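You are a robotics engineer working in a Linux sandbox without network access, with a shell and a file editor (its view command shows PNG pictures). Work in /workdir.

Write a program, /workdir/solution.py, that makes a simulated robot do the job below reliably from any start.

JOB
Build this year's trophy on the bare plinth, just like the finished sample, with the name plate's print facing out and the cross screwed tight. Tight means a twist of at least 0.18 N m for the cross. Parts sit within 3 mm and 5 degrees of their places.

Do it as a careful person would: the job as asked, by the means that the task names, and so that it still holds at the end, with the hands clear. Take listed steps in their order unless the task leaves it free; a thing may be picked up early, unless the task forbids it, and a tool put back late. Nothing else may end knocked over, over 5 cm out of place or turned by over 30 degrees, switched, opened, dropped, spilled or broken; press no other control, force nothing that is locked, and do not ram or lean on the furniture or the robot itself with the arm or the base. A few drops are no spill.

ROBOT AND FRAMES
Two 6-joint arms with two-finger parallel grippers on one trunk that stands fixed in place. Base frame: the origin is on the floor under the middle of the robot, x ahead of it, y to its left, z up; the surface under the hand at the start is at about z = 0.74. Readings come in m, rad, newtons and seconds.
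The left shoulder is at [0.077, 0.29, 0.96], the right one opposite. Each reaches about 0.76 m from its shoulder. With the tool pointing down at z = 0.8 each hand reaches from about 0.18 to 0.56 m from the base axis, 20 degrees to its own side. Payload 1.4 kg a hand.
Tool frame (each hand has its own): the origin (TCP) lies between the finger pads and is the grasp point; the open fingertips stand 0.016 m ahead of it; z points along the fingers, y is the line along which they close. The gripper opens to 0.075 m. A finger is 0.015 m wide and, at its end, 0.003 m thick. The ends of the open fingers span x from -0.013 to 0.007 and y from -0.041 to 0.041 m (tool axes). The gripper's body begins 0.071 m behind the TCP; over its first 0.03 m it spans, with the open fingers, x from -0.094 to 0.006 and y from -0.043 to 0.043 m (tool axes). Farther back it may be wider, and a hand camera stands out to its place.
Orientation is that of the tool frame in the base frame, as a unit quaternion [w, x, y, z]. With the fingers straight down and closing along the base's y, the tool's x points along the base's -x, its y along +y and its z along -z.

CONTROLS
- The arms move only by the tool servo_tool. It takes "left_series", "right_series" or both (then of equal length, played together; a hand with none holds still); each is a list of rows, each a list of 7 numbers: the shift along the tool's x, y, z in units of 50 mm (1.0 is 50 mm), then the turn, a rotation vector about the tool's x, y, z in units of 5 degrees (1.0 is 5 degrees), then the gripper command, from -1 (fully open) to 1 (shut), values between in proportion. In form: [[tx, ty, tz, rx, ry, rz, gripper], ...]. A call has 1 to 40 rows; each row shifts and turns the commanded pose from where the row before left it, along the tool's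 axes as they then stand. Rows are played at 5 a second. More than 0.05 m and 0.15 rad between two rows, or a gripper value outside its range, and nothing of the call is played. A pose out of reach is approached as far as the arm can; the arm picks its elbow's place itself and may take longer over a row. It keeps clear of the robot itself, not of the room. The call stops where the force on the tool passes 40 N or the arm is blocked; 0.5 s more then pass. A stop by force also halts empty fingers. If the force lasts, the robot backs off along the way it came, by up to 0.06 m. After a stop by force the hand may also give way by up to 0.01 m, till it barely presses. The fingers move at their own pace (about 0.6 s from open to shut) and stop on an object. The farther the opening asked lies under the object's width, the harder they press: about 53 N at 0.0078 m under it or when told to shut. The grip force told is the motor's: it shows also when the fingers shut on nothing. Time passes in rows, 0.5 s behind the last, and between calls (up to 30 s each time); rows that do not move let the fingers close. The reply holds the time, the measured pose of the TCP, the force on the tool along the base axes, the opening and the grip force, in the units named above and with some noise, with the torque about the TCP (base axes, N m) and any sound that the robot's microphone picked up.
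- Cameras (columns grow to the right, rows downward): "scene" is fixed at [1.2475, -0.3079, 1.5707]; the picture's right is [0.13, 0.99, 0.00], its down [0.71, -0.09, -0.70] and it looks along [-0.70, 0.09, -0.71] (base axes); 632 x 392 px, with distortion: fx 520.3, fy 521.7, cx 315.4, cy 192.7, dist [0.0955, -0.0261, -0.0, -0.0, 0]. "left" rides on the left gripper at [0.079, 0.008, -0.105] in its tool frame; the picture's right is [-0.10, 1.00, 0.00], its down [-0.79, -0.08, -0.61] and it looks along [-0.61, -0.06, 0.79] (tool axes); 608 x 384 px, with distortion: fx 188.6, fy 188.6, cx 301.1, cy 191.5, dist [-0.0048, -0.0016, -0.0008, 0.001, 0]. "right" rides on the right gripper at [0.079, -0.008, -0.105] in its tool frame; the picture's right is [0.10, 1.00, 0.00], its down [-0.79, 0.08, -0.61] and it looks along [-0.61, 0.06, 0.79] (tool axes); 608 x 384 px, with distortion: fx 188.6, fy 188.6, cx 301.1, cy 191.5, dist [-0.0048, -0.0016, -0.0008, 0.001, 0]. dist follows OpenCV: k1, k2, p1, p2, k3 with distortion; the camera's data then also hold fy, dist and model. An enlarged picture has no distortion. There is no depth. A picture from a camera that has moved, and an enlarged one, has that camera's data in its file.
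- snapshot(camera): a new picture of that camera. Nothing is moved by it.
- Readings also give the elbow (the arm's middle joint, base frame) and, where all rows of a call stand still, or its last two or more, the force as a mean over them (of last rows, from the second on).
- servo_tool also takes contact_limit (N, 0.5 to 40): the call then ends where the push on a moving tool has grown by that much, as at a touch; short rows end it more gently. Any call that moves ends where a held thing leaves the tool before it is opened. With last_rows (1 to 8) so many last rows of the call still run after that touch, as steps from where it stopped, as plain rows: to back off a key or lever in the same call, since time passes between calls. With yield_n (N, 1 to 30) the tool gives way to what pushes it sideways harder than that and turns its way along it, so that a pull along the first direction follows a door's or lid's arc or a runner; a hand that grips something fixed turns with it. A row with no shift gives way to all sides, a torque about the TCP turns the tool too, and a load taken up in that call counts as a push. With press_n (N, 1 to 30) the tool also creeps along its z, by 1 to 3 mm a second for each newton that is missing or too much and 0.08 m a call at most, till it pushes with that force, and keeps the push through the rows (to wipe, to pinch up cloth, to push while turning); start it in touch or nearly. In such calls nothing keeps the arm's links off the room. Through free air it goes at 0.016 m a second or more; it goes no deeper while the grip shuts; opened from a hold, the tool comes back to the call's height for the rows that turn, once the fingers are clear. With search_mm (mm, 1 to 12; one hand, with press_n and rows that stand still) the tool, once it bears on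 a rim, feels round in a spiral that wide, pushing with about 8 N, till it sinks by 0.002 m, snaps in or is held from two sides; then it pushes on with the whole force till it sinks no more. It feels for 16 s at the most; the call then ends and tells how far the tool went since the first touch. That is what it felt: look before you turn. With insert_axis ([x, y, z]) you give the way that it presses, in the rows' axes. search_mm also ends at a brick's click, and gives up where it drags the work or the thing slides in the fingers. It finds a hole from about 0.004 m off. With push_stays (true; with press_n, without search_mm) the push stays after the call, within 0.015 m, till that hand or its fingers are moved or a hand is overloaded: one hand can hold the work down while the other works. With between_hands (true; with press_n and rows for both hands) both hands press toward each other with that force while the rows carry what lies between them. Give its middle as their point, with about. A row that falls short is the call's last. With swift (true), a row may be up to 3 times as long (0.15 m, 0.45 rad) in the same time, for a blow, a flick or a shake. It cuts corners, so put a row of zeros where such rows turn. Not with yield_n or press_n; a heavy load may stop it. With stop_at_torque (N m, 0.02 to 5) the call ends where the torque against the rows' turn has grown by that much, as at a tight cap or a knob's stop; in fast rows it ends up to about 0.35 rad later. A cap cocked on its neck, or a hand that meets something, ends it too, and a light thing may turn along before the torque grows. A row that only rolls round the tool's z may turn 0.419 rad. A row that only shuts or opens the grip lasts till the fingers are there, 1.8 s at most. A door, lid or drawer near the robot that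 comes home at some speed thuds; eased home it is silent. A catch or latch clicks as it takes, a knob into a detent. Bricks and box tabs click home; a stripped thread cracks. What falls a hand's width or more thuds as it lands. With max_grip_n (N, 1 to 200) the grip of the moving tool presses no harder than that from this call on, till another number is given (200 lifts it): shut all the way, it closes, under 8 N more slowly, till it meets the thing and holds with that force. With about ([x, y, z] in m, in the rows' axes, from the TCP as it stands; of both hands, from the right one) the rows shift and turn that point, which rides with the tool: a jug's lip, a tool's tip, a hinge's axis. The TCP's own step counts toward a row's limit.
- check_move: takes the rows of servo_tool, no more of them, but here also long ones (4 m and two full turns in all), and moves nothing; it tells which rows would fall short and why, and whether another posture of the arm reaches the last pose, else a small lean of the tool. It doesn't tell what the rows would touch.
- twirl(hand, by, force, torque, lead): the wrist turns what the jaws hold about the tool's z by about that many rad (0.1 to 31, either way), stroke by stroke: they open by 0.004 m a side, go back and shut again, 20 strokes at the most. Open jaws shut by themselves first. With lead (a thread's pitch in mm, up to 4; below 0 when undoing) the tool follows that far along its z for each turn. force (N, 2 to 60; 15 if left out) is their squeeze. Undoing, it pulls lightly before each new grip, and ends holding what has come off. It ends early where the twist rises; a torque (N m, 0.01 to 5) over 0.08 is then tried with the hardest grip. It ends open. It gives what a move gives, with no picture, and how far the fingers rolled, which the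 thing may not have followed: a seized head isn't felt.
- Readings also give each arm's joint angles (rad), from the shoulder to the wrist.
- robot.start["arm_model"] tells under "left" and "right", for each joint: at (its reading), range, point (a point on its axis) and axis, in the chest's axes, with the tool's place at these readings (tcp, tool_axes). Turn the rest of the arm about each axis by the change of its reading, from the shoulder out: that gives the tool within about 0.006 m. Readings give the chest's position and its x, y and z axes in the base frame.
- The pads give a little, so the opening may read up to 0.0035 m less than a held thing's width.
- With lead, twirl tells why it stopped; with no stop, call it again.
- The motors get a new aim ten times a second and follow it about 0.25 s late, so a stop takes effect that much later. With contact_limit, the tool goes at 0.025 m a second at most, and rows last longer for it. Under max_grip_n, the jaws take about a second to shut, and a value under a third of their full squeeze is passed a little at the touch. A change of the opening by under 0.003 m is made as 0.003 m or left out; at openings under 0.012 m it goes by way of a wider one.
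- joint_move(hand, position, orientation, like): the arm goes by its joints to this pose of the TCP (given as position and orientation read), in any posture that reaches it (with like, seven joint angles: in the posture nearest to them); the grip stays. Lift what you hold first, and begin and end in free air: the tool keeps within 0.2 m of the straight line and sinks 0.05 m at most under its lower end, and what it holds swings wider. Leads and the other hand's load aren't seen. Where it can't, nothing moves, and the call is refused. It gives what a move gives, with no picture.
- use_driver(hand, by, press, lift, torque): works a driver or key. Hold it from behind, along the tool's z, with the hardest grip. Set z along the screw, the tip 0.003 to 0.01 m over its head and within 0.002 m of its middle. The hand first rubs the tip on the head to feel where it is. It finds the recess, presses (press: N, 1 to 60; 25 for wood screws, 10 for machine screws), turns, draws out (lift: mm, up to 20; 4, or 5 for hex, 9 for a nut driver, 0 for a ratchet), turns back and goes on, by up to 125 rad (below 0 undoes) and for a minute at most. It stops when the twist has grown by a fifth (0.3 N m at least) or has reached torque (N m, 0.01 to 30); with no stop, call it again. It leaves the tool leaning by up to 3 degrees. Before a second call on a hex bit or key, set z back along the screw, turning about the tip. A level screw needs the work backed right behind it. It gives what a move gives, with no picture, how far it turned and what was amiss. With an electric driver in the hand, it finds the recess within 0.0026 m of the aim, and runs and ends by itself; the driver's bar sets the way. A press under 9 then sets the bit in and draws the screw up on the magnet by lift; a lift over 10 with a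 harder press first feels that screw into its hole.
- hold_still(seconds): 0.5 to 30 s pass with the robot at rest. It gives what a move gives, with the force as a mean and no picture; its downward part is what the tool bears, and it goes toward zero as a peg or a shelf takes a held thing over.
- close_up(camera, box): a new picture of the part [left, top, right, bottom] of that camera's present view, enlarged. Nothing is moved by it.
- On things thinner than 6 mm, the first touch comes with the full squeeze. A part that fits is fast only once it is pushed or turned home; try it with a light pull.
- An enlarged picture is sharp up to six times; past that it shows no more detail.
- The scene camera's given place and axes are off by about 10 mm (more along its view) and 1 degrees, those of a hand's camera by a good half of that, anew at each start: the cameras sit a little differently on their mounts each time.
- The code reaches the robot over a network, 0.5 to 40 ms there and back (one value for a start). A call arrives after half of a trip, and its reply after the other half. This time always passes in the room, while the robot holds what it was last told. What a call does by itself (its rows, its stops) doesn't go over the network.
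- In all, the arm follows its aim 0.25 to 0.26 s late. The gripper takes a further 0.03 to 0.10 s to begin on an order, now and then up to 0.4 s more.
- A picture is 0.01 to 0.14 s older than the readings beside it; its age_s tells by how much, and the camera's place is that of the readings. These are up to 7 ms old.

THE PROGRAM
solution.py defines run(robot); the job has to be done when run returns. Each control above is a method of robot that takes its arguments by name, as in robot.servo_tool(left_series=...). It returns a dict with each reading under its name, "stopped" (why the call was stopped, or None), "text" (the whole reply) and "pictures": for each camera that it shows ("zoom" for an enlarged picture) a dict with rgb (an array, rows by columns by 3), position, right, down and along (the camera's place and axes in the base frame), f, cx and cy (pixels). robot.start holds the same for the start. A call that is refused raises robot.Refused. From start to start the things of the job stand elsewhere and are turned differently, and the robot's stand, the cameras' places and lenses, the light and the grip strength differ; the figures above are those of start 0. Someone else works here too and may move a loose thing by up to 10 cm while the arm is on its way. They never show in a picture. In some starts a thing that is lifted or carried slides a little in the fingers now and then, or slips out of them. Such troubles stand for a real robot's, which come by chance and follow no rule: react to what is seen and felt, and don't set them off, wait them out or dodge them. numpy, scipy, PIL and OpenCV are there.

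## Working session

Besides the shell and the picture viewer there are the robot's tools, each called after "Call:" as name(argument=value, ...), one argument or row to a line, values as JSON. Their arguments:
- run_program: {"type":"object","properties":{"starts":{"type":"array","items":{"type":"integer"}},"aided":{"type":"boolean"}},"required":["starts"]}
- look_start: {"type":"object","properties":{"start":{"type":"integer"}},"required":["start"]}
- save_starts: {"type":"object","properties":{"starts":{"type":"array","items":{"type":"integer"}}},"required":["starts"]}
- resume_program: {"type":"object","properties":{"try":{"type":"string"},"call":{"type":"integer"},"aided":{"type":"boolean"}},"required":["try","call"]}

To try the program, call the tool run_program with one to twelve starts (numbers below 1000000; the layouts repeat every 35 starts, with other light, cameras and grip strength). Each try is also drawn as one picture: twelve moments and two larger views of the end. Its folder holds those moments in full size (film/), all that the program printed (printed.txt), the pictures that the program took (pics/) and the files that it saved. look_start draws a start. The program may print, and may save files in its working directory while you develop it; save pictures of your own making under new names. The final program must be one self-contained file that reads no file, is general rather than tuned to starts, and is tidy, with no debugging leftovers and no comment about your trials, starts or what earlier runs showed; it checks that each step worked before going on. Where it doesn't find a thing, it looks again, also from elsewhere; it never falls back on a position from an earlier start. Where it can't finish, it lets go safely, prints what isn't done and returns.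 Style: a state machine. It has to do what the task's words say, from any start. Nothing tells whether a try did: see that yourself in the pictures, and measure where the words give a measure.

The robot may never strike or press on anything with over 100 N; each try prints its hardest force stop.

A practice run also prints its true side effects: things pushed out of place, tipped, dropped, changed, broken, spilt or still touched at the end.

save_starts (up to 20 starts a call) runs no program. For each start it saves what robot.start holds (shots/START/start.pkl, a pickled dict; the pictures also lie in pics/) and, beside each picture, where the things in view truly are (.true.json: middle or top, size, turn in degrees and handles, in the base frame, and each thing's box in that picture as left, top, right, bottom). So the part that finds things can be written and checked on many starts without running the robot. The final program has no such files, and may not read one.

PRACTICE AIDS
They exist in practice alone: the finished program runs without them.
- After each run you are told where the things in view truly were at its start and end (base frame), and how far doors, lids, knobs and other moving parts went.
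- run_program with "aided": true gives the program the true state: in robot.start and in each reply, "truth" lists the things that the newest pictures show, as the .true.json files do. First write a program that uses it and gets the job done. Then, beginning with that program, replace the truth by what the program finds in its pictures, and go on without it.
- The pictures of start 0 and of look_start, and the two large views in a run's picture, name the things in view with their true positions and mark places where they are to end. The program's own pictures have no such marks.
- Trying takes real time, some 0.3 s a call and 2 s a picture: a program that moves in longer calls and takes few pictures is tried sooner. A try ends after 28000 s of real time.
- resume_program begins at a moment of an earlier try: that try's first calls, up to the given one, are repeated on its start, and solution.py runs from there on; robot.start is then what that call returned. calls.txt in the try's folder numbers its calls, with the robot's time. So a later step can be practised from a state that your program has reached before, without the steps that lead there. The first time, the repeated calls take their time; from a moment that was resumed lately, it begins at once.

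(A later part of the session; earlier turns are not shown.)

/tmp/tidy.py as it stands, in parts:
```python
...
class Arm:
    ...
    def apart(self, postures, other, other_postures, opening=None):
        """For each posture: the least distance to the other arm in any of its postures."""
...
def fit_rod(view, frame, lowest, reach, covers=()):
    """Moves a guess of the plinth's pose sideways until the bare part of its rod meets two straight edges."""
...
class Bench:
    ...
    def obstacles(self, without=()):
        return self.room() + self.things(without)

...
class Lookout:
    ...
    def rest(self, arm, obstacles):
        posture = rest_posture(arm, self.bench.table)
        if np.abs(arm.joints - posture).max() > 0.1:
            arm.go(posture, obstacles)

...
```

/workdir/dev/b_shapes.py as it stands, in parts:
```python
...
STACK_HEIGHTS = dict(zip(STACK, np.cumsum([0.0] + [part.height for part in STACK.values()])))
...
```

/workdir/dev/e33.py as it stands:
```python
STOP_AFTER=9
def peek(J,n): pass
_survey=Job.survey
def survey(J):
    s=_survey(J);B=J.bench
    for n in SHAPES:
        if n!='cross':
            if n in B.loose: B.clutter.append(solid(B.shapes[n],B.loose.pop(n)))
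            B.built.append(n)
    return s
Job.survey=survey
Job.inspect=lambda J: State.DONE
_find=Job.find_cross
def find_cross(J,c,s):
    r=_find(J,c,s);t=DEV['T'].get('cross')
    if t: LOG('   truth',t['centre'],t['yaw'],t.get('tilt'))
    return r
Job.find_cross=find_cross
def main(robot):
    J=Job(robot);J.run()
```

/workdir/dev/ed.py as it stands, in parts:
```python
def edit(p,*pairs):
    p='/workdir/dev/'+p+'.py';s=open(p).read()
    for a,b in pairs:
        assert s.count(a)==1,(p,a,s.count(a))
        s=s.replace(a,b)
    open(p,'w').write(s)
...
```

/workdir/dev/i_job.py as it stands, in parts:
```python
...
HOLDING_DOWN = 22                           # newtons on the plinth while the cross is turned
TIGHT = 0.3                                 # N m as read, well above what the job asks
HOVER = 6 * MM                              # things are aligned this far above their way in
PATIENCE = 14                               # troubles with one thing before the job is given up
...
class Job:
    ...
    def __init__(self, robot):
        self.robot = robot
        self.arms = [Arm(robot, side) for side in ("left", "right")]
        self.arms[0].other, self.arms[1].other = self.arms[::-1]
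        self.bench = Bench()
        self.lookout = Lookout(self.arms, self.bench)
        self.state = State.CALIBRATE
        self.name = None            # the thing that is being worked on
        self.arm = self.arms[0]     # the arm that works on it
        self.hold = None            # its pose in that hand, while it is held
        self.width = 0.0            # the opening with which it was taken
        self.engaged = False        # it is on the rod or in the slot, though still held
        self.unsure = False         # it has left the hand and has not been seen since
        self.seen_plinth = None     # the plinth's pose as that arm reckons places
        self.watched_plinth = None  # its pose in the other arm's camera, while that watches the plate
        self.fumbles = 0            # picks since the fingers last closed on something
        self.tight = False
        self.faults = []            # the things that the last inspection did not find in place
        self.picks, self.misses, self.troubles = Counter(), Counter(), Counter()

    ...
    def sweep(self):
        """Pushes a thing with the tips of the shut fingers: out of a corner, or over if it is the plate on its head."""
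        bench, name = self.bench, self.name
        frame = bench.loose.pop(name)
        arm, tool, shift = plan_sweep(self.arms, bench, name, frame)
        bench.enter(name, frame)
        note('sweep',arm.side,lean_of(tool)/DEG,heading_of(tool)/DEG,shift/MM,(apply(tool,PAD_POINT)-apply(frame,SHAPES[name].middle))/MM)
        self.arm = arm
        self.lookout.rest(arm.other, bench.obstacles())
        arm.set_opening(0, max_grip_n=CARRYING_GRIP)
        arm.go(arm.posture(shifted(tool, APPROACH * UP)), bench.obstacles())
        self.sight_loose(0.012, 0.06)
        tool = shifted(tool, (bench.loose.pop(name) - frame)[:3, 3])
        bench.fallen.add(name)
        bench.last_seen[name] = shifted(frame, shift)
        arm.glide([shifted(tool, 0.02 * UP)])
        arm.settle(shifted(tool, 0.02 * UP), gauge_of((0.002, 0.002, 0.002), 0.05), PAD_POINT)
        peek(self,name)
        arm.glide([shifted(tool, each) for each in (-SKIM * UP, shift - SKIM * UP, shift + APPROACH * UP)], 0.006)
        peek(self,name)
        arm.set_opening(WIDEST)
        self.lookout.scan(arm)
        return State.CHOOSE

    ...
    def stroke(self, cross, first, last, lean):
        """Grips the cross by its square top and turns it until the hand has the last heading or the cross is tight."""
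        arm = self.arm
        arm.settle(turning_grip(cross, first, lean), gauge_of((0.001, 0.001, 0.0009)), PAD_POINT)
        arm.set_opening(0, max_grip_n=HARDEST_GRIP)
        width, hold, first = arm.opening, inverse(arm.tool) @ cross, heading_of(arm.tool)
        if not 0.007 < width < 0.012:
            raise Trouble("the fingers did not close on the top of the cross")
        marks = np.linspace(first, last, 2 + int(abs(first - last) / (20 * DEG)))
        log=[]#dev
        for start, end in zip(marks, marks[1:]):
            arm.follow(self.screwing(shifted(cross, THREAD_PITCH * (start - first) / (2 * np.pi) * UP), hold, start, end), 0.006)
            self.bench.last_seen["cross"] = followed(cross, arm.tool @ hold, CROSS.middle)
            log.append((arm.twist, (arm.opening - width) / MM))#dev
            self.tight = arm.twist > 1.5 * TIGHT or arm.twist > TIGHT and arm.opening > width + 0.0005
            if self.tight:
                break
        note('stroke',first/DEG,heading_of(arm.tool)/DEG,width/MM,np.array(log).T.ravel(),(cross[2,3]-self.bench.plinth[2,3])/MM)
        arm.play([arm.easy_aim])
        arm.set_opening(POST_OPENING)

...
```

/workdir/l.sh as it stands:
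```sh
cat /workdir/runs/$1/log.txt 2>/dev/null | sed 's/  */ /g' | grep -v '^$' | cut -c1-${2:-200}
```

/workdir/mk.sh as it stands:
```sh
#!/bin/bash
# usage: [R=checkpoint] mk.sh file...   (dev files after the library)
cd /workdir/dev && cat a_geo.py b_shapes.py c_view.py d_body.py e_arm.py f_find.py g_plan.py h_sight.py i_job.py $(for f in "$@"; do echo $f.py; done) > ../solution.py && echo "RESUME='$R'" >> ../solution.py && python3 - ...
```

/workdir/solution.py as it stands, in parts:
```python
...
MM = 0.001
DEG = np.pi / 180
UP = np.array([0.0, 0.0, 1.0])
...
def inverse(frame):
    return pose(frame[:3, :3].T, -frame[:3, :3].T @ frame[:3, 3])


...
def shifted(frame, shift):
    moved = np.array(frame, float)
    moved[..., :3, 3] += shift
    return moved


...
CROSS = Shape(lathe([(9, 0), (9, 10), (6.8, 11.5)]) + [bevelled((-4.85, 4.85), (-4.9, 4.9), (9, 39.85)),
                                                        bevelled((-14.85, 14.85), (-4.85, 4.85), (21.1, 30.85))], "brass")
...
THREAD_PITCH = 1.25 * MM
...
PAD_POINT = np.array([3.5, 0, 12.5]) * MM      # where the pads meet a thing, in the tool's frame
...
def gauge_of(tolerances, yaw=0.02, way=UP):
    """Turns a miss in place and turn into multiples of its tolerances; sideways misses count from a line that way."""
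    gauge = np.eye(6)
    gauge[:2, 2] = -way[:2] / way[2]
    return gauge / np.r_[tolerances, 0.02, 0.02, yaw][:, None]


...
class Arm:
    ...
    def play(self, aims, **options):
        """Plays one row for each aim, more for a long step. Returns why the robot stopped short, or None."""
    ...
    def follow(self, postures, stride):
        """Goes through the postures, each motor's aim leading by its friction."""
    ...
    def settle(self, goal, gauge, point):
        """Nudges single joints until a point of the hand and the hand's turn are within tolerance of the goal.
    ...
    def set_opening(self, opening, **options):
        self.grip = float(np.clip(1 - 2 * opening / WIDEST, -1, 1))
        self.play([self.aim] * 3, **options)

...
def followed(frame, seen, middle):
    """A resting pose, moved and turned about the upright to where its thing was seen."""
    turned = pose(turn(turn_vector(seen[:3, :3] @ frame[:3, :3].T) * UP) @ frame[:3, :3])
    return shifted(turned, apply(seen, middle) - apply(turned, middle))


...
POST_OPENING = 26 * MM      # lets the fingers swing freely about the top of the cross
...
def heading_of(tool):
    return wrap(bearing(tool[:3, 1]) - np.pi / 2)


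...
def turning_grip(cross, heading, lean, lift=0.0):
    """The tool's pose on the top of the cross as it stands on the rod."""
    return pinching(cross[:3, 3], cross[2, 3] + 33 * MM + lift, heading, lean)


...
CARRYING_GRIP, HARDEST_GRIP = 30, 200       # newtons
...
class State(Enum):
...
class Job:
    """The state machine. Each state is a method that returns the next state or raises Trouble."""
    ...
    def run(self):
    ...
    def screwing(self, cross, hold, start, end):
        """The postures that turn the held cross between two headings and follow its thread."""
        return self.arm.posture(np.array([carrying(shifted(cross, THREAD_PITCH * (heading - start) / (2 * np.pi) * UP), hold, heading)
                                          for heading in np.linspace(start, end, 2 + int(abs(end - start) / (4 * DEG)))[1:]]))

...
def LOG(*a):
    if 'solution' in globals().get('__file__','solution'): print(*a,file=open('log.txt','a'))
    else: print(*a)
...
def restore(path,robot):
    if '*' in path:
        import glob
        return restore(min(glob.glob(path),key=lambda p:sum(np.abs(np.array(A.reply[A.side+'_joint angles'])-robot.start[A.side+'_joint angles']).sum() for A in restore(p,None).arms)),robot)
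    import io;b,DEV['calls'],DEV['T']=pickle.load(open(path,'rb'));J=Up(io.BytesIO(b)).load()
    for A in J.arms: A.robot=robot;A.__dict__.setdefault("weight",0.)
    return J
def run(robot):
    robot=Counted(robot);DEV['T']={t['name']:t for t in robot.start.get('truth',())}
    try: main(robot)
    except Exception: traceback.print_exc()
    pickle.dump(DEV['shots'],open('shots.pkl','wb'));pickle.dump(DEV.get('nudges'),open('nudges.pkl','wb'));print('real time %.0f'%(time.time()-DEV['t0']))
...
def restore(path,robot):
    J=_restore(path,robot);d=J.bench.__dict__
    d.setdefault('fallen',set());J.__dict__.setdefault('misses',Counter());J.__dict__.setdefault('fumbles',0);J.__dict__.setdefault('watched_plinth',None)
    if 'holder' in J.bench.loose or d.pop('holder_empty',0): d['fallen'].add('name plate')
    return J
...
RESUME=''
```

Call:
run_program(
  starts=[377,374,375],
  aided=true,
)

```text
start 377: the program ran to its end; ended at 423 s after 339 calls; force stops 0; side effects: cup cross is still touched; picture: runs/065_start377/film.png
truly, at the start (base frame, m): round foot middle [0.462, -0.186, 0.747], turned -53.0 degrees; large ring middle [0.372, 0.051, 0.745], turned 103.0 degrees; cone middle [0.222, 0.263, 0.753], turned -69.0 degrees; medium ring middle [0.666, -0.396, 0.745], turned 18.0 degrees; stem middle [0.248, -0.102, 0.757], turned -4.0 degrees; small ring middle [0.435, 0.215, 0.745], turned 66.0 degrees; collar middle [0.281, 0.149, 0.747], turned -100.0 degrees; neck middle [0.7, -0.219, 0.747], turned -147.0 degrees; crown middle [0.285, -0.045, 0.756], turned 163.0 degrees; name plate middle [0.475, -0.423, 0.76], turned -113.0 degrees; cross middle [0.268, -0.379, 0.748], turned 45.0 degrees; bare plinth middle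 [0.42, -0.06, 0.84], turned -90.0 degrees; plate holder middle [0.475, -0.423, 0.746], turned -113.0 degrees; finished trophy middle [0.58, 0.011, 0.857], turned -94.0 degrees
truly, at the end (base frame, m): round foot middle [0.462, -0.186, 0.747], turned -53.0 degrees; large ring middle [0.372, 0.051, 0.745], turned 103.0 degrees; cone middle [0.222, 0.263, 0.753], turned -69.0 degrees; medium ring middle [0.666, -0.396, 0.745], turned 18.0 degrees; stem middle [0.248, -0.102, 0.757], turned -4.0 degrees; small ring middle [0.435, 0.215, 0.745], turned 66.0 degrees; collar middle [0.281, 0.149, 0.747], turned -100.0 degrees; neck middle [0.7, -0.219, 0.747], turned -147.0 degrees; crown middle [0.285, -0.045, 0.756], turned 163.0 degrees; name plate middle [0.475, -0.423, 0.76], turned -113.0 degrees; cross middle [0.43, -0.061, 0.972], turned 152.0 degrees; bare plinth middle [0.42, -0.06, 0.84], turned -90.0 degrees; finished trophy middle [0.58, 0.011, 0.857], turned -94.0 degrees; plate holder middle [0.475, -0.423, 0.746], turned -113.0 degrees; sample sign middle [0.653, 0.23, 0.76], turned -90.0 degrees
Trouble in START_CROSS: the cross or the rod was not found in the right picture
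Trouble in START_CROSS: the cross or the rod was not found in the right picture
Trouble in START_CROSS: the cross or the rod was not found in the left picture
Trouble in START_CROSS: the cross or the rod was not found in the right picture
Trouble in START_CROSS: the cross or the rod was not found in the right picture
Trouble in START_CROSS: the cross or the rod was not found in the right picture
Trouble in START_CROSS: the cross or the rod was not found in the right picture
Trouble in START_CROSS: the cross or the rod was not found in the right picture
Trouble in START_CROSS: the cross or the rod was not found in the left picture
Trouble in START_CROSS: the cross or the rod was not found in the right picture
real time 353

start 374: the program ran to its end; ended at 433 s after 368 calls; force stops 0; side effects: cup cross is still touched; picture: runs/065_start374/film.png
truly, at the start (base frame, m): round foot middle [0.41, -0.278, 0.747], turned -130.0 degrees; large ring middle [0.409, 0.212, 0.745], turned -133.0 degrees; cone middle [0.563, 0.218, 0.753], turned 2.0 degrees; medium ring middle [0.615, -0.255, 0.745], turned -58.0 degrees; stem middle [0.476, -0.155, 0.757], turned -172.0 degrees; small ring middle [0.3, 0.298, 0.745], turned 110.0 degrees; collar middle [0.338, 0.136, 0.747], turned -11.0 degrees; neck middle [0.545, -0.051, 0.747], turned 26.0 degrees; crown middle [0.574, 0.025, 0.756], turned -22.0 degrees; name plate middle [0.519, -0.298, 0.76], turned -70.0 degrees; cross middle [0.477, 0.121, 0.748], turned 41.0 degrees; bare plinth middle [0.42, -0.01, 0.84], turned -90.0 degrees; plate holder middle [0.519, -0.298, 0.746], turned -70.0 degrees
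truly, at the end (base frame, m): round foot middle [0.41, -0.278, 0.747], turned -130.0 degrees; large ring middle [0.409, 0.212, 0.745], turned -133.0 degrees; cone middle [0.563, 0.218, 0.753], turned 2.0 degrees; medium ring middle [0.615, -0.255, 0.745], turned -58.0 degrees; stem middle [0.476, -0.155, 0.757], turned -172.0 degrees; small ring middle [0.3, 0.298, 0.745], turned 110.0 degrees; collar middle [0.338, 0.136, 0.747], turned -11.0 degrees; neck middle [0.545, -0.051, 0.747], turned 26.0 degrees; crown middle [0.574, 0.025, 0.756], turned -22.0 degrees; name plate middle [0.519, -0.298, 0.76], turned -70.0 degrees; cross middle [0.428, -0.01, 0.972], turned 80.0 degrees; bare plinth middle [0.42, -0.01, 0.84], turned -90.0 degrees; plate holder middle [0.519, -0.298, 0.746], turned -70.0 degrees; finished trophy middle [0.712, 0.105, 0.857], turned -57.0 degrees; sample sign middle [0.653, 0.28, 0.76], turned -90.0 degrees
Trouble in START_CROSS: the cross or the rod was not found in the right picture
Trouble in START_CROSS: the cross or the rod was not found in the right picture
Trouble in START_CROSS: the cross or the rod was not found in the left picture
Trouble in START_CROSS: the cross or the rod was not found in the right picture
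Trouble in START_CROSS: the cross or the rod was not found in the right picture
Trouble in START_CROSS: the cross or the rod was not found in the right picture
Trouble in START_CROSS: the cross or the rod was not found in the right picture
Trouble in START_CROSS: the cross or the rod was not found in the right picture
Trouble in START_CROSS: the cross or the rod was not found in the right picture
Trouble in START_CROSS: the cross or the rod was not found in the right picture
real time 387

start 375: the program ran to its end; ended at 475 s after 396 calls; force stops 0; side effects: cup cross is still touched; picture: runs/065_start375/film.png
truly, at the start (base frame, m): round foot middle [0.333, -0.205, 0.747], turned 24.0 degrees; large ring middle [0.297, 0.162, 0.745], turned -70.0 degrees; cone middle [0.358, 0.234, 0.753], turned -123.0 degrees; medium ring middle [0.325, -0.083, 0.745], turned 89.0 degrees; stem middle [0.591, -0.31, 0.757], turned -166.0 degrees; small ring middle [0.51, 0.142, 0.745], turned -146.0 degrees; collar middle [0.251, 0.348, 0.747], turned 103.0 degrees; neck middle [0.684, -0.138, 0.747], turned -100.0 degrees; crown middle [0.389, 0.351, 0.756], turned 125.0 degrees; name plate middle [0.455, -0.316, 0.76], turned -95.0 degrees; cross middle [0.619, 0.127, 0.748], turned -108.0 degrees; bare plinth middle [0.42, 0.04, 0.84], turned -90.0 degrees; plate holder middle [0.455, -0.316, 0.746], turned -95.0 degrees; sample sign middle [0.652, 0.33, 0.76], turned -90.0 degrees
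truly, at the end (base frame, m): round foot middle [0.333, -0.205, 0.747], turned 24.0 degrees; large ring middle [0.297, 0.162, 0.745], turned -70.0 degrees; cone middle [0.358, 0.234, 0.753], turned -123.0 degrees; medium ring middle [0.325, -0.083, 0.745], turned 89.0 degrees; stem middle [0.591, -0.31, 0.757], turned -166.0 degrees; small ring middle [0.51, 0.142, 0.745], turned -146.0 degrees; collar middle [0.251, 0.348, 0.747], turned 103.0 degrees; neck middle [0.684, -0.138, 0.747], turned -100.0 degrees; crown middle [0.389, 0.351, 0.756], turned 125.0 degrees; name plate middle [0.455, -0.316, 0.76], turned -95.0 degrees; cross middle [0.428, 0.041, 0.971], turned 162.0 degrees; bare plinth middle [0.42, 0.04, 0.84], turned -90.0 degrees; finished trophy middle [0.736, 0.167, 0.857], turned -93.0 degrees; plate holder middle [0.455, -0.316, 0.746], turned -95.0 degrees; sample sign middle [0.652, 0.33, 0.76], turned -90.0 degrees
Trouble in START_CROSS: the cross or the rod was not found in the right picture
Trouble in START_CROSS: the cross or the rod was not found in the right picture
Trouble in START_CROSS: the cross or the rod was not found in the right picture
Trouble in START_CROSS: the cross or the rod was not found in the right picture
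Trouble in START_CROSS: the cross or the rod was not found in the right picture
Trouble in START_CROSS: the cross or the rod was not found in the right picture
Trouble in START_CROSS: the cross or the rod was not found in the right picture
Trouble in START_CROSS: the cross or the rod was not found in the right picture
Trouble in START_CROSS: the cross or the rod was not found in the right picture
Trouble in START_CROSS: the cross or the rod was not found in the right picture
real time 406
```

```bash
cd /workdir && cat >> dev/e33.py <<'E'
def fit_tip(view,plinth,doubt,covers): return fit_rod(view,plinth,STACK_HEIGHTS['neck'],doubt,covers)
E
./mk.sh x_truth x_dev e33
```

```text
(no output)
```

Call:
run_program(
  starts=[377,374],
  aided=true,
)

```text
start 377: the program ran to its end; ended at 745 s after 416 calls; force stops 0; side effects: none; picture: runs/066_start377/film.png
truly, at the start (base frame, m): round foot middle [0.462, -0.186, 0.747], turned -53.0 degrees; large ring middle [0.372, 0.051, 0.745], turned 103.0 degrees; cone middle [0.222, 0.263, 0.753], turned -69.0 degrees; medium ring middle [0.666, -0.396, 0.745], turned 18.0 degrees; stem middle [0.248, -0.102, 0.757], turned -4.0 degrees; small ring middle [0.435, 0.215, 0.745], turned 66.0 degrees; collar middle [0.281, 0.149, 0.747], turned -100.0 degrees; neck middle [0.7, -0.219, 0.747], turned -147.0 degrees; crown middle [0.285, -0.045, 0.756], turned 163.0 degrees; name plate middle [0.475, -0.423, 0.76], turned -113.0 degrees; cross middle [0.268, -0.379, 0.748], turned 45.0 degrees; bare plinth middle [0.42, -0.06, 0.84], turned -90.0 degrees; plate holder middle [0.475, -0.423, 0.746], turned -113.0 degrees; finished trophy middle [0.58, 0.011, 0.857], turned -94.0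 degrees
truly, at the end (base frame, m): round foot middle [0.462, -0.186, 0.747], turned -53.0 degrees; large ring middle [0.372, 0.051, 0.745], turned 103.0 degrees; cone middle [0.222, 0.263, 0.753], turned -69.0 degrees; medium ring middle [0.666, -0.396, 0.745], turned 18.0 degrees; stem middle [0.248, -0.102, 0.757], turned -4.0 degrees; small ring middle [0.435, 0.215, 0.745], turned 66.0 degrees; collar middle [0.281, 0.149, 0.747], turned -100.0 degrees; neck middle [0.7, -0.219, 0.747], turned -147.0 degrees; crown middle [0.285, -0.045, 0.756], turned 163.0 degrees; name plate middle [0.475, -0.423, 0.76], turned -113.0 degrees; cross middle [0.428, -0.06, 0.953], turned 95.0 degrees; bare plinth middle [0.42, -0.06, 0.84], turned -90.0 degrees; finished trophy middle [0.58, 0.011, 0.857], turned -94.0 degrees; plate holder middle [0.475, -0.423, 0.746], turned -113.0 degrees; sample sign middle [0.653, 0.23, 0.76], turned -90.0 degrees
real time 610

start 374: the program ran to its end; ended at 728 s after 399 calls; force stops 0; side effects: none; picture: runs/066_start374/film.png
truly, at the start (base frame, m): round foot middle [0.41, -0.278, 0.747], turned -130.0 degrees; large ring middle [0.409, 0.212, 0.745], turned -133.0 degrees; cone middle [0.563, 0.218, 0.753], turned 2.0 degrees; medium ring middle [0.615, -0.255, 0.745], turned -58.0 degrees; stem middle [0.476, -0.155, 0.757], turned -172.0 degrees; small ring middle [0.3, 0.298, 0.745], turned 110.0 degrees; collar middle [0.338, 0.136, 0.747], turned -11.0 degrees; neck middle [0.545, -0.051, 0.747], turned 26.0 degrees; crown middle [0.574, 0.025, 0.756], turned -22.0 degrees; name plate middle [0.519, -0.298, 0.76], turned -70.0 degrees; cross middle [0.477, 0.121, 0.748], turned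 41.0 degrees; bare plinth middle [0.42, -0.01, 0.84], turned -90.0 degrees; plate holder middle [0.519, -0.298, 0.746], turned -70.0 degrees
truly, at the end (base frame, m): round foot middle [0.41, -0.278, 0.747], turned -130.0 degrees; large ring middle [0.409, 0.212, 0.745], turned -133.0 degrees; cone middle [0.563, 0.218, 0.753], turned 2.0 degrees; medium ring middle [0.615, -0.255, 0.745], turned -58.0 degrees; stem middle [0.476, -0.155, 0.757], turned -172.0 degrees; small ring middle [0.3, 0.298, 0.745], turned 110.0 degrees; collar middle [0.338, 0.136, 0.747], turned -11.0 degrees; neck middle [0.545, -0.051, 0.747], turned 26.0 degrees; crown middle [0.574, 0.025, 0.756], turned -22.0 degrees; name plate middle [0.519, -0.298, 0.76], turned -70.0 degrees; cross middle [0.428, -0.01, 0.953], turned 23.0 degrees; bare plinth middle [0.42, -0.01, 0.84], turned -90.0 degrees; plate holder middle [0.519, -0.298, 0.746], turned -70.0 degrees; finished trophy middle [0.712, 0.105, 0.857], turned -57.0 degrees; sample sign middle [0.653, 0.28, 0.76], turned -90.0 degrees
real time 611
```

```bash
cd /workdir && for s in 377 374; do echo == $s; grep -h "first yaw\|truth\| stroke " runs/066_start$s/log.txt | sed 's/  */ /g' | cut -c1-140; done; grep -h "first yaw\| stroke " runs/064_start374/log.txt | sed 's/  */ /g' | tail -4
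```

```text
== 377
139[52] first yaw 153.46 0.21
 truth [0.428, -0.06, 0.958] 82.0 0
 truth [0.428, -0.06, 0.958] 82.0 0
174[57] stroke -8.16 -93.27 8.70 [0.11 0.1 0.07 0.07 0.12 0. 0. 0. 0. 0. ] 168.51
 truth [0.428, -0.06, 0.957] -3.0 0
188[58] stroke -3.41 -93.13 9.00 [ 0.08 0.1 0.1 0.09 0.06 -0.3 -0.3 -0.3 -0.3 -0.3 ] 168.00
 truth [0.428, -0.06, 0.957] -93.0 0
200[59] stroke -3.00 -93.59 8.70 [0.07 0.06 0.08 0.06 0.07 0. 0. 0. 0. 0. ] 167.31
 truth [0.428, -0.06, 0.957] 177.0 0
218[60] stroke -3.39 -93.34 9.00 [ 0.07 0.07 0.09 0.07 0.04 -0.3 -0.3 -0.3 -0.3 -0.3 ] 166.90
 truth [0.428, -0.06, 0.956] 86.0 0
231[61] stroke -3.84 -93.15 8.70 [0.11 0.11 0.08 0.1 0.11 0. 0. 0. 0. 0. ] 166.67
 truth [0.428, -0.06, 0.956] -3.0 0
246[62] stroke -2.87 -93.89 8.70 [0.06 0.08 0.04 0.12 0.08 0. 0. 0. 0. 0. ] 165.66
 truth [0.428, -0.06, 0.956] -94.0 0
263[63] stroke -4.16 -93.48 8.70 [0.1 0.11 0.09 0.08 0.1 0. 0. 0. 0. 0. ] 166.22
 truth [0.428, -0.06, 0.955] 177.0 0
288[64] stroke -3.09 -93.68 9.00 [ 0.12 0.11 0.1 0.1 0.07 -0.3 -0.3 -0.3 -0.3 -0.3 ] 165.05
 truth [0.428, -0.06, 0.955] 86.0 0
300[65] stroke -3.51 -93.25 8.70 [0.05 0.08 0.06 0.07 0.06 0. 0. 0. 0. 0. ] 165.58
 truth [0.428, -0.06, 0.955] -3.0 0
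316[66] stroke -3.25 -93.52 8.70 [0.07 0.11 0.13 0.07 0.09 0. 0. 0. 0. 0. ] 165.32
 truth [0.428, -0.06, 0.954] -93.0 0
328[67] stroke -3.30 -93.61 8.70 [0.1 0.1 0.11 0.07 0.07 0. 0. 0. 0. 0. ] 164.84
 truth [0.428, -0.06, 0.954] 177.0 0
344[68] stroke -3.12 -93.49 9.00 [ 0.1 0.05 0.08 0.1 0.06 -0.3 -0.3 -0.3 -0.3 -0.3 ] 164.24
 truth [0.428, -0.06, 0.954] 86.0 0
359[69] stroke -3.73 -93.42 8.70 [0.1 0.1 0.12 0.07 0.09 0. 0. 0. 0. 0. ] 164.11
 truth [0.428, -0.06, 0.953] -3.0 0
379[70] stroke -3.25 -93.38 9.00 [ 0.07 0.1 0.08 0.11 0.11 0. -0.3 -0.3 -0.3 -0.3 ] 163.99
 truth [0.428, -0.06, 0.953] -93.0 0
396[71] stroke -3.20 -93.44 8.70 [0.02 0.08 0.05 0.1 0.09 0. 0. 0. 0. 0. ] 163.59
 truth [0.428, -0.06, 0.953] 177.0 0
410[72] stroke -3.02 -91.16 8.70 [0.04 0.11 0.1 0.27 0.84 0. 0. 0. 0. 0.8 ] 162.64
== 374
139[56] first yaw 80.26 -0.21
 truth [0.428, -0.01, 0.958] 9.0 0
 truth [0.428, -0.01, 0.958] 9.0 0
174[61] stroke 8.47 -90.46 9.00 [ 0.06 0.07 0.07 0.08 0.1 -0.3 -0.3 -0.3 -0.3 0. ] 167.77
 truth [0.428, -0.01, 0.957] -90.0 0
188[62] stroke 0.81 -89.93 9.00 [ 0.1 0.08 0.1 0.06 0.08 -0.3 -0.3 -0.3 -0.3 -0.3 ] 168.45
 truth [0.428, -0.01, 0.957] -179.0 0
206[63] stroke -0.15 -89.98 9.00 [ 0.08 0.04 0.08 0.09 0.1 -0.3 -0.3 -0.3 -0.3 -0.3 ] 167.47
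 truth [0.428, -0.01, 0.957] 90.0 0
222[64] stroke 0.41 -90.13 9.00 [ 0.06 0.09 0.09 0.08 0.08 -0.3 -0.3 -0.3 -0.3 -0.3 ] 167.69
 truth [0.428, -0.01, 0.956] 1.0 0
235[65] stroke -0.20 -89.92 8.70 [0.1 0.09 0.1 0.09 0.1 0. 0. 0. 0. 0. ] 167.48
 truth [0.428, -0.01, 0.956] -89.0 0
247[66] stroke 0.90 -89.52 8.70 [0.07 0.05 0.12 0.1 0.11 0. 0. 0. 0. 0. ] 166.91
 truth [0.428, -0.01, 0.956] -179.0 0
262[67] stroke 0.28 -90.30 9.00 [ 0.1 0.08 0.1 0.05 0.07 -0.3 -0.3 -0.3 -0.3 -0.3 ] 166.32
 truth [0.428, -0.01, 0.955] 90.0 0
277[68] stroke 0.78 -89.44 9.00 [ 0.03 0.1 0.07 0.08 0.08 -0.3 -0.3 -0.3 -0.3 -0.3 ] 166.22
 truth [0.428, -0.01, 0.955] 1.0 0
289[69] stroke 0.44 -89.79 9.00 [ 0.06 0.07 0.05 0.1 0.12 0. -0.3 -0.3 -0.3 -0.3 ] 165.62
 truth [0.428, -0.01, 0.955] -89.0 0
308[70] stroke 0.01 -89.94 8.70 [0.1 0.1 0.05 0.11 0.1 0. 0. 0. 0. 0. ] 165.49
 truth [0.428, -0.01, 0.954] -179.0 0
324[71] stroke 0.04 -90.35 9.00 [ 0.11 0.09 0.05 0.07 0.06 -0.3 -0.3 -0.3 -0.3 -0.3 ] 165.04
 truth [0.428, -0.01, 0.954] 90.0 0
336[72] stroke 0.29 -89.94 9.00 [ 0.1 0.09 0.09 0.1 0.07 -0.3 -0.3 -0.3 -0.3 -0.3 ] 165.05
 truth [0.428, -0.01, 0.954] 1.0 0
356[73] stroke -0.12 -90.32 9.00 [ 0.06 0.04 0.07 0.12 0.05 0. -0.3 -0.3 -0.3 -0.3 ] 164.60
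 truth [0.428, -0.01, 0.953] -90.0 0
368[74] stroke 0.67 -89.65 9.00 [ 0.1 0.07 0.03 0.03 0.08 -0.3 -0.3 -0.3 -0.3 -0.3 ] 164.33
 truth [0.428, -0.01, 0.953] -179.0 0
381[75] stroke 0.58 -90.07 8.70 [0.12 0.07 0.12 0.11 0.09 0. 0. 0. 0. 0. ] 163.74
 truth [0.428, -0.01, 0.953] 90.0 0
393[76] stroke 0.60 -69.97 9.00 [ 0.07 0.09 0.25 0.57 -0.3 -0.3 -0.3 0. ] 163.33
856[215] stroke 0.03 -90.39 9.00 [ 0.08 0.1 0.1 0.09 0.1 -0.3 -0.3 -0.3 -0.3 -0.3 ] 162.80
871[216] stroke 0.01 -89.60 9.00 [ 0.1 0.15 0.17 0.18 0.19 -0.3 -0.3 -0.3 -0.3 0. ] 163.03
886[217] stroke 0.46 -88.67 9.00 [0.26 0.38 0.4 0.39 0.41 0. 0. 0. 0. 0. ] 163.13
896[218] stroke 1.97 -14.12 9.00 [0.65 0.2 ] 162.89
```

```bash
cd /workdir && ls runs/063_start366 | grep -i "insp\|tight"; cat > dev/e34.py <<'E'
STOP_AFTER=9
def peek(J,n): pass
def tr(J):
    T={t['name']:t for t in J.robot.snapshot(camera='scene').get('truth',())}
    return [(n[:5],T[n]['centre'][2],T[n]['yaw']) for n in ('cross','crown','neck','collar','small ring','stem','medium ring','cone','round foot','name plate') if n in T]
def stroke(self, cross, first, last, lean):
    arm = self.arm
    arm.settle(turning_grip(cross, first, lean), gauge_of((0.001, 0.001, 0.0009)), PAD_POINT)
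    arm.set_opening(0, max_grip_n=HARDEST_GRIP)
    width, hold, first = arm.opening, inverse(arm.tool) @ cross, heading_of(arm.tool)
    LOG('grip',first/DEG,width/MM,arm.twist,arm.reply[arm.side+'_finger_force'],tr(self))
    marks = np.linspace(first, last, 2 + int(abs(first - last) / (6 * DEG)))
    for start, end in zip(marks, marks[1:]):
        arm.follow(self.screwing(shifted(cross, THREAD_PITCH * (start - first) / (2 * np.pi) * UP), hold, start, end), 0.006)
        self.bench.last_seen["cross"] = followed(cross, arm.tool @ hold, CROSS.middle)
        LOG('step aim %.1f is %.1f twist %.2f open %.1f'%(end/DEG,heading_of(arm.tool)/DEG,arm.twist,(arm.opening-width)/MM),arm.reply[arm.side+'_ft_torque'],arm.reply[arm.side+'_contact_force'],tr(self))
        self.tight = arm.twist > 0.85 or arm.opening > width + 0.0012
        if self.tight: break
    arm.play([arm.easy_aim])
    arm.set_opening(POST_OPENING)
    LOG('open',arm.twist,tr(self))
Job.stroke=stroke
def main(robot):
    J=restore(RESUME,robot);J.robot=robot;J.tight=False;J.state=State.TIGHTEN
    J.run()
E
R=$(ls /workdir/runs/063_start366/ck_*INSPECT*) ./mk.sh x_truth x_dev e34; tail -1 solution.py
```

```text
ck_0653_TIGHTEN_cross.pkl
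ck_0922_INSPECT_cross.pkl
RESUME='/workdir/runs/063_start366/ck_0922_INSPECT_cross.pkl'
```

Call:
resume_program(
  try="063_start366",
  call=922,
  aided=true,
)

```text
start 366: the program ran to its end; ended at 1492 s after 75 calls; force stops 0; side effects: none; picture: runs/067_start366/film.png
truly, at the start (base frame, m): round foot middle [0.463, -0.046, 0.747], turned -137.0 degrees; large ring middle [0.508, 0.226, 0.745], turned -108.0 degrees; cone middle [0.264, 0.023, 0.753], turned -37.0 degrees; medium ring middle [0.265, -0.117, 0.745], turned 147.0 degrees; stem middle [0.601, -0.284, 0.757], turned 38.0 degrees; small ring middle [0.285, 0.167, 0.745], turned 129.0 degrees; collar middle [0.365, 0.211, 0.747], turned -90.0 degrees; neck middle [0.698, -0.134, 0.747], turned 5.0 degrees; crown middle [0.545, -0.057, 0.756], turned 19.0 degrees; name plate middle [0.398, -0.255, 0.76], turned -119.0 degrees; cross middle [0.535, 0.158, 0.748], turned 149.0 degrees; plate holder middle [0.398, -0.255, 0.746], turned -119.0 degrees; bare plinth middle [0.42, 0.09, 0.84], turned -90.0 degrees
truly, at the end (base frame, m): round foot middle [0.429, 0.09, 0.777], turned -123.0 degrees; large ring middle [0.428, 0.09, 0.789], turned -130.0 degrees; cone middle [0.428, 0.091, 0.807], turned 17.0 degrees; medium ring middle [0.428, 0.09, 0.824], turned 104.0 degrees; stem middle [0.428, 0.091, 0.846], turned 79.0 degrees; small ring middle [0.428, 0.09, 0.868], turned 172.0 degrees; collar middle [0.429, 0.09, 0.88], turned -110.0 degrees; neck middle [0.429, 0.09, 0.894], turned 35.0 degrees; crown middle [0.428, 0.091, 0.917], turned 31.0 degrees; name plate middle [0.369, 0.09, 0.778], turned -90.0 degrees; cross middle [0.428, 0.09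, 0.952], turned -13.0 degrees; plate holder middle [0.4, -0.254, 0.746], turned -119.0 degrees; bare plinth middle [0.42, 0.09, 0.84], turned -90.0 degrees
The trophy is built and its cross is tight.
real time 2896
```

```bash
cd /workdir; sh l.sh 067_start366 330 | sed "s/'//g"; cat runs/067_start366/printed.txt
```

```text
922[-1] == TIGHTEN cross
928[0] measure cross 0.96 0.91 [-0.5 2.7 -3.8 3.1 -0.5 23.7]
932[1] plinth 0.97 [-0.1 -1.16 0.32 -3.14 -1.7 -4.52]
937[1] pressed [-0.53 -0.58 -2.35] [ 0.4 -0.1 10.3]
942[2] measure cross 0.89 0.90 [-0.2 -0.1 1. -4.3 -0.1 11.6]
945[2] settle [-0.1 -0.2 -0.7 -0.4 -0.2 -0.4]
grip -57.58348443289722 8.8 -0.07 50.9 [(cross, 0.952, 31.0), (crown, 0.917, 33.0), (neck, 0.894, 37.0), (colla, 0.88, -108.0), (small, 0.869, 173.0), (stem, 0.847, 81.0), (mediu, 0.825, 105.0), (cone, 0.807, 17.0), (round, 0.777, -123.0), (name , 0.778, -90.0)]
step aim -63.2 is -62.3 twist 0.29 open 0.0 [0.04, -0.02, 0.29] [-4.7, -1.0, 0.0] [(cross, 0.952, 29.0), (crown, 0.917, 33.0), (neck, 0.894, 37.0), (colla, 0.88, -108.0), (small, 0.868, 173.0), (stem, 0.847, 81.0), (mediu, 0.825, 105.0), (cone, 0.807, 17.0), (round, 0.777, -123.0), (name , 0.778, -90.0)]
step aim -68.7 is -67.7 twist 0.34 open 0.2 [0.18, 0.11, 0.34] [-3.6, -1.8, -0.1] [(cross, 0.952, 23.0), (crown, 0.917, 32.0), (neck, 0.894, 37.0), (colla, 0.88, -108.0), (small, 0.868, 173.0), (stem, 0.847, 81.0), (mediu, 0.825, 105.0), (cone, 0.807, 17.0), (round, 0.777, -123.0), (name , 0.778, -90.0)]
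step aim -74.3 is -73.5 twist 0.36 open 0.2 [0.08, 0.06, 0.36] [-3.1, -1.6, 0.1] [(cross, 0.952, 18.0), (crown, 0.917, 32.0), (neck, 0.894, 37.0), (colla, 0.88, -108.0), (small, 0.868, 173.0), (stem, 0.847, 81.0), (mediu, 0.825, 105.0), (cone, 0.807, 17.0), (round, 0.777, -123.0), (name , 0.778, -90.0)]
step aim -79.9 is -78.9 twist 0.37 open 0.2 [0.01, 0.14, 0.37] [-3.3, -2.2, -0.3] [(cross, 0.952, 13.0), (crown, 0.917, 32.0), (neck, 0.894, 36.0), (colla, 0.88, -109.0), (small, 0.868, 173.0), (stem, 0.846, 80.0), (mediu, 0.825, 105.0), (cone, 0.807, 17.0), (round, 0.777, -123.0), (name , 0.778, -90.0)]
open 0.01 [(cross, 0.952, 13.0), (crown, 0.917, 32.0), (neck, 0.894, 36.0), (colla, 0.88, -109.0), (small, 0.868, 173.0), (stem, 0.846, 80.0), (mediu, 0.825, 105.0), (cone, 0.807, 17.0), (round, 0.777, -123.0), (name , 0.778, -90.0)]
961[3] measure cross 0.95 0.88 [ 0.4 0.2 0.6 1.6 -0.9 45.2]
964[3] settle [ 0.2 -0.3 -0.3 0.5 0.1 0.4]
grip 12.758851903947845 8.8 0.15 51.2 [(cross, 0.952, 13.0), (crown, 0.917, 32.0), (neck, 0.894, 36.0), (colla, 0.88, -109.0), (small, 0.868, 173.0), (stem, 0.846, 80.0), (mediu, 0.825, 105.0), (cone, 0.807, 17.0), (round, 0.777, -123.0), (name , 0.778, -90.0)]
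step aim 7.0 is 8.1 twist 0.36 open 0.2 [0.01, -0.02, 0.36] [0.1, -3.3, 0.7] [(cross, 0.952, 9.0), (crown, 0.917, 32.0), (neck, 0.894, 36.0), (colla, 0.88, -109.0), (small, 0.868, 172.0), (stem, 0.846, 80.0), (mediu, 0.825, 105.0), (cone, 0.807, 17.0), (round, 0.777, -123.0), (name , 0.778, -90.0)]
step aim 1.2 is 2.3 twist 0.42 open 0.4 [0.06, -0.01, 0.42] [-0.3, -3.3, 0.5] [(cross, 0.952, 4.0), (crown, 0.917, 32.0), (neck, 0.894, 36.0), (colla, 0.88, -109.0), (small, 0.868, 172.0), (stem, 0.846, 80.0), (mediu, 0.825, 105.0), (cone, 0.807, 17.0), (round, 0.777, -123.0), (name , 0.778, -90.0)]
step aim -4.6 is -3.1 twist 0.45 open 0.4 [0.01, 0.13, 0.45] [1.7, -3.5, 1.5] [(cross, 0.952, -1.0), (crown, 0.917, 31.0), (neck, 0.894, 36.0), (colla, 0.88, -109.0), (small, 0.868, 172.0), (stem, 0.846, 80.0), (mediu, 0.824, 105.0), (cone, 0.807, 17.0), (round, 0.777, -123.0), (name , 0.778, -90.0)]
step aim -10.4 is -9.0 twist 0.47 open 0.4 [0.0, -0.09, 0.47] [0.1, -4.0, 0.3] [(cross, 0.952, -6.0), (crown, 0.917, 31.0), (neck, 0.894, 35.0), (colla, 0.88, -109.0), (small, 0.868, 172.0), (stem, 0.846, 80.0), (mediu, 0.824, 104.0), (cone, 0.807, 17.0), (round, 0.777, -123.0), (name , 0.778, -90.0)]
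step aim -16.2 is -14.2 twist 0.42 open 0.4 [-0.07, 0.18, 0.42] [1.8, -4.3, 2.1] [(cross, 0.952, -11.0), (crown, 0.917, 31.0), (neck, 0.894, 35.0), (colla, 0.88, -109.0), (small, 0.868, 172.0), (stem, 0.846, 80.0), (mediu, 0.824, 104.0), (cone, 0.807, 17.0), (round, 0.777, -123.0), (name , 0.778, -90.0)]
step aim -22.0 is -19.6 twist 0.73 open 0.7 [-0.01, 0.01, 0.73] [0.2, -3.8, 1.9] [(cross, 0.952, -13.0), (crown, 0.917, 31.0), (neck, 0.894, 35.0), (colla, 0.88, -110.0), (small, 0.868, 172.0), (stem, 0.846, 79.0), (mediu, 0.824, 104.0), (cone, 0.807, 17.0), (round, 0.777, -123.0), (name , 0.778, -90.0)]
step aim -27.8 is -25.1 twist 0.70 open 1.6 [-0.08, 0.12, 0.7] [1.1, -2.5, 0.9] [(cross, 0.952, -13.0), (crown, 0.917, 31.0), (neck, 0.894, 35.0), (colla, 0.88, -110.0), (small, 0.868, 172.0), (stem, 0.846, 79.0), (mediu, 0.824, 104.0), (cone, 0.807, 17.0), (round, 0.777, -123.0), (name , 0.778, -90.0)]
open 0.0 [(cross, 0.952, -13.0), (crown, 0.917, 31.0), (neck, 0.894, 35.0), (colla, 0.88, -110.0), (small, 0.868, 172.0), (stem, 0.846, 79.0), (mediu, 0.824, 104.0), (cone, 0.807, 17.0), (round, 0.777, -123.0), (name , 0.778, -90.0)]
987[3] == INSPECT cross
989[3] watch 155 True 2.45 [ 0.22 -0.18 -0.11] 67.59
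992[4] plinth 1.00 [-0.14 -0.42 -2.25 2.24 -1.97 -1.56]
993[5] in slot [0.98 0.8 0.23 0.98 0.3 ]
993[5] measure name plate 0.98 0.99 [ 0. 0.1 0. -1.2 13.1 -1. ]
993[5] print 837.25 -1.00 0.26 0.00 1.0
993[5] in place name plate [ 0. 0.1 0. -1.2 13.1 -1. ]
994[6] measure crown 0.72 0.80 [ -1.7 2.6 1.9 -2.1 0.2 -22.3]
994[6] in place crown [ -1.7 2.6 1.9 -2.1 0.2 -22.3]
995[7] measure cross 0.96 0.92 [ -1.6 1. 2.2 -1.9 5.8 211.9]
995[7] in place cross [ -1.6 1. 2.2 -1.9 5.8 211.9]
995[7] == FINISH cross
The trophy is built and its cross is tight.
real time 2896
```

```bash
cd /workdir/dev && grep -n "TIGHT\|self.tight" i_job.py && cat > t75.py <<'E'
from ed import *
edit('i_job',
('''TIGHT = 0.3                                 # N m as read, well above what the job asks
''','''SNUG, SEATED = 0.3, 0.7                     # N m as read: while the cross squeezes the stack, and at its seat
'''),
('''        self.tight = False
        self.faults = []''','''        self.squeeze = 0.0          # how far the cross has been turned since it is snug
        self.tight = False
        self.faults = []'''),
('''        """Grips the cross by its square top and turns it until the hand has the last heading or the cross is tight."""
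''','''        """Grips the cross by its square top and turns it until the hand has the last heading or the cross is tight.

        Once it is snug the steps are small. At its seat the twist jumps, or the square top forces the fingers apart.
        """
'''),
('''        marks = np.linspace(first, last, 2 + int(abs(first - last) / (20 * DEG)))
        log=[]#dev
        for start, end in zip(marks, marks[1:]):
''','''        end = first
        log=[]#dev
        while end > last and not self.tight:
            start, end = end, max(last, end - (3 if self.squeeze else 20) * DEG)
'''),
('''            self.tight = arm.twist > 1.5 * TIGHT or arm.twist > TIGHT and arm.opening > width + 0.0005
            if self.tight:
                break
''','''            if arm.twist > SNUG:
                self.squeeze += start - end
                self.tight = arm.twist > SEATED or arm.opening > width + 0.001 or self.squeeze > 150 * DEG
'''),
("np.array(log).T.ravel(),(cross","np.array(log).T.round(2).tolist(),self.squeeze/DEG,arm.reply[arm.side+'_finger_force'],(cross"),
('''        self.arm = arm
        self.lookout.rest(arm.other, bench.obstacles())
        arm.set_opening(POST_OPENING)
''','''        self.arm, self.squeeze = arm, 0.0
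        self.lookout.rest(arm.other, bench.obstacles())
        arm.set_opening(POST_OPENING)
'''))
E
cat ed.py; python3 t75.py && cat > e35.py <<'E'
STOP_AFTER=9
def peek(J,n): pass
def main(robot):
    J=restore(RESUME,robot);J.robot=robot;J.tight=False;J.state=State.TIGHTEN
    J.run()
E
cd .. && R=$(ls /workdir/runs/063_start366/ck_*INSPECT*) ./mk.sh x_truth x_dev e35; sed -n '/    def stroke/,/    def tighten/p' dev/i_job.py
```

```text
6:TIGHT = 0.3                                 # N m as read, well above what the job asks
24:    TIGHTEN = auto()
50:        self.tight = False
96:            return State.INSPECT if self.tight else State.TIGHTEN
459:        miss, rise = twist(inverse(goal) @ seen), 0.009 if name == "cross" and not self.tight else 0.0025
536:            self.tight = arm.twist > 1.5 * TIGHT or arm.twist > TIGHT and arm.opening > width + 0.0005
537:            if self.tight:
562:            if self.tight: peek(self,'cross')#dev
563:            if self.tight:
585:            self.tight = False
624:        undone += [] if self.tight else ["the cross is not screwed tight"]
def edit(p,*pairs):
    p='/workdir/dev/'+p+'.py';s=open(p).read()
    for a,b in pairs:
        assert s.count(a)==1,(p,a,s.count(a))
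        s=s.replace(a,b)
    open(p,'w').write(s)
def between(p,a,b,new):
    p='/workdir/dev/'+p+'.py';s=open(p).read();i=s.index(a);j=s.index(b,i) if b else len(s);open(p,'w').write(s[:i]+new+s[j:])
    def stroke(self, cross, first, last, lean):
        """Grips the cross by its square top and turns it until the hand has the last heading or the cross is tight.

        Once it is snug the steps are small. At its seat the twist jumps, or the square top forces the fingers apart.
        """
        arm = self.arm
        arm.settle(turning_grip(cross, first, lean), gauge_of((0.001, 0.001, 0.0009)), PAD_POINT)
        arm.set_opening(0, max_grip_n=HARDEST_GRIP)
        width, hold, first = arm.opening, inverse(arm.tool) @ cross, heading_of(arm.tool)
        if not 0.007 < width < 0.012:
            raise Trouble("the fingers did not close on the top of the cross")
        end = first
        log=[]#dev
        while end > last and not self.tight:
            start, end = end, max(last, end - (3 if self.squeeze else 20) * DEG)
            arm.follow(self.screwing(shifted(cross, THREAD_PITCH * (start - first) / (2 * np.pi) * UP), hold, start, end), 0.006)
            self.bench.last_seen["cross"] = followed(cross, arm.tool @ hold, CROSS.middle)
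            log.append((arm.twist, (arm.opening - width) / MM))#dev
            if arm.twist > SNUG:
                self.squeeze += start - end
                self.tight = arm.twist > SEATED or arm.opening > width + 0.001 or self.squeeze > 150 * DEG
        note('stroke',first/DEG,heading_of(arm.tool)/DEG,width/MM,np.array(log).T.round(2).tolist(),self.squeeze/DEG,arm.reply[arm.side+'_finger_force'],(cross[2,3]-self.bench.plinth[2,3])/MM)
        arm.play([arm.easy_aim])
        arm.set_opening(POST_OPENING)

    def tighten(self):
```

Call:
resume_program(
  try="063_start366",
  call=922,
  aided=true,
)

```text
start 366: the program ran to its end; ended at 1480 s after 59 calls; force stops 0; side effects: none; picture: runs/068_start366/film.png
truly, at the start (base frame, m): round foot middle [0.463, -0.046, 0.747], turned -137.0 degrees; large ring middle [0.508, 0.226, 0.745], turned -108.0 degrees; cone middle [0.264, 0.023, 0.753], turned -37.0 degrees; medium ring middle [0.265, -0.117, 0.745], turned 147.0 degrees; stem middle [0.601, -0.284, 0.757], turned 38.0 degrees; small ring middle [0.285, 0.167, 0.745], turned 129.0 degrees; collar middle [0.365, 0.211, 0.747], turned -90.0 degrees; neck middle [0.698, -0.134, 0.747], turned 5.0 degrees; crown middle [0.545, -0.057, 0.756], turned 19.0 degrees; name plate middle [0.398, -0.255, 0.76], turned -119.0 degrees; cross middle [0.535, 0.158, 0.748], turned 149.0 degrees; plate holder middle [0.398, -0.255, 0.746], turned -119.0 degrees; bare plinth middle [0.42, 0.09, 0.84], turned -90.0 degrees
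truly, at the end (base frame, m): round foot middle [0.429, 0.09, 0.777], turned -123.0 degrees; large ring middle [0.428, 0.09, 0.789], turned -130.0 degrees; cone middle [0.428, 0.091, 0.807], turned 17.0 degrees; medium ring middle [0.428, 0.09, 0.824], turned 104.0 degrees; stem middle [0.428, 0.091, 0.846], turned 80.0 degrees; small ring middle [0.429, 0.09, 0.868], turned 172.0 degrees; collar middle [0.429, 0.09, 0.88], turned -109.0 degrees; neck middle [0.429, 0.09, 0.894], turned 35.0 degrees; crown middle [0.428, 0.09, 0.917], turned 31.0 degrees; name plate middle [0.368, 0.09, 0.778], turned -90.0 degrees; cross middle [0.428, 0.09, 0.952], turned -13.0 degrees; plate holder middle [0.4, -0.254, 0.746], turned -119.0 degrees; bare plinth middle [0.42, 0.09, 0.84], turned -90.0 degrees
The trophy is built and its cross is tight.
real time 186
```

```bash
cd /workdir; sh l.sh 068_start366 400
```

```text
922[-1] == TIGHTEN cross
928[0] measure cross 0.96 0.91 [-1.1 2.4 -3.5 2.6 -0.7 24.9]
932[1] plinth 0.96 [ 0.73 -1.51 0.44 -3.32 -3.11 -6.49]
937[1] pressed [ 0.59 0.22 -2.42] [-0.2 0.8 10. ]
942[2] measure cross 0.93 0.90 [ 0.6 0.2 0.4 -4. -0.1 13.4]
943[2] settle [ 0.3 -0.2 0.1 0. -0.3 -0.1]
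946[2] stroke -57.86 -78.70 8.80 [[0.33, 0.45], [0.2, 0.2]] 22.02 50.70 161.92
951[3] measure cross 0.96 0.88 [-0.3 0.2 0.3 3.4 -0.9 39.7]
953[3] settle [0.1 0.3 0.9 0.5 0.1 0.3]
965[3] stroke 13.15 -17.16 8.80 [[0.45, 0.46, 0.47, 0.45, 0.47, 0.5, 0.52, 0.54, 0.56, 0.53, 0.77], [0.2, 0.2, 0.2, 0.2, 0.4, 0.4, 0.4, 0.4, 0.4, 0.4, 0.6]] 55.02 51.10 162.13
971[3] == INSPECT cross
973[3] watch 155 True 2.45 [ 0.22 -0.18 -0.11] 67.59
976[4] plinth 1.00 [ 0.09 -0.18 -1.91 2.42 -2.22 -0.04]
977[5] in slot [0.99 0.8 0.22 0.98 0.32]
977[5] measure name plate 0.99 0.99 [ 0. 0.1 0. -1.1 11.6 -0.9]
977[5] print 835.99 -1.00 0.27 0.00 1.0
977[5] in place name plate [ 0. 0.1 0. -1.1 11.6 -0.9]
978[6] measure crown 0.73 0.81 [ -1.6 2.6 1.8 -3. 0.2 -22.3]
978[6] in place crown [ -1.6 2.6 1.8 -3. 0.2 -22.3]
979[7] measure cross 0.96 0.92 [-1.3 1.1 2.1 -2.6 4.1 75.6]
979[7] in place cross [-1.3 1.1 2.1 -2.6 4.1 75.6]
979[7] == FINISH cross
```

```bash
cd /workdir
cp -r dev bak/dev_11 && ./mk.sh x_truth x_dev e20 && python3 build.py /tmp/tidy.py
```

```text
unused: []
undefined: set()
long: [] lines 2622
suspect: []
```

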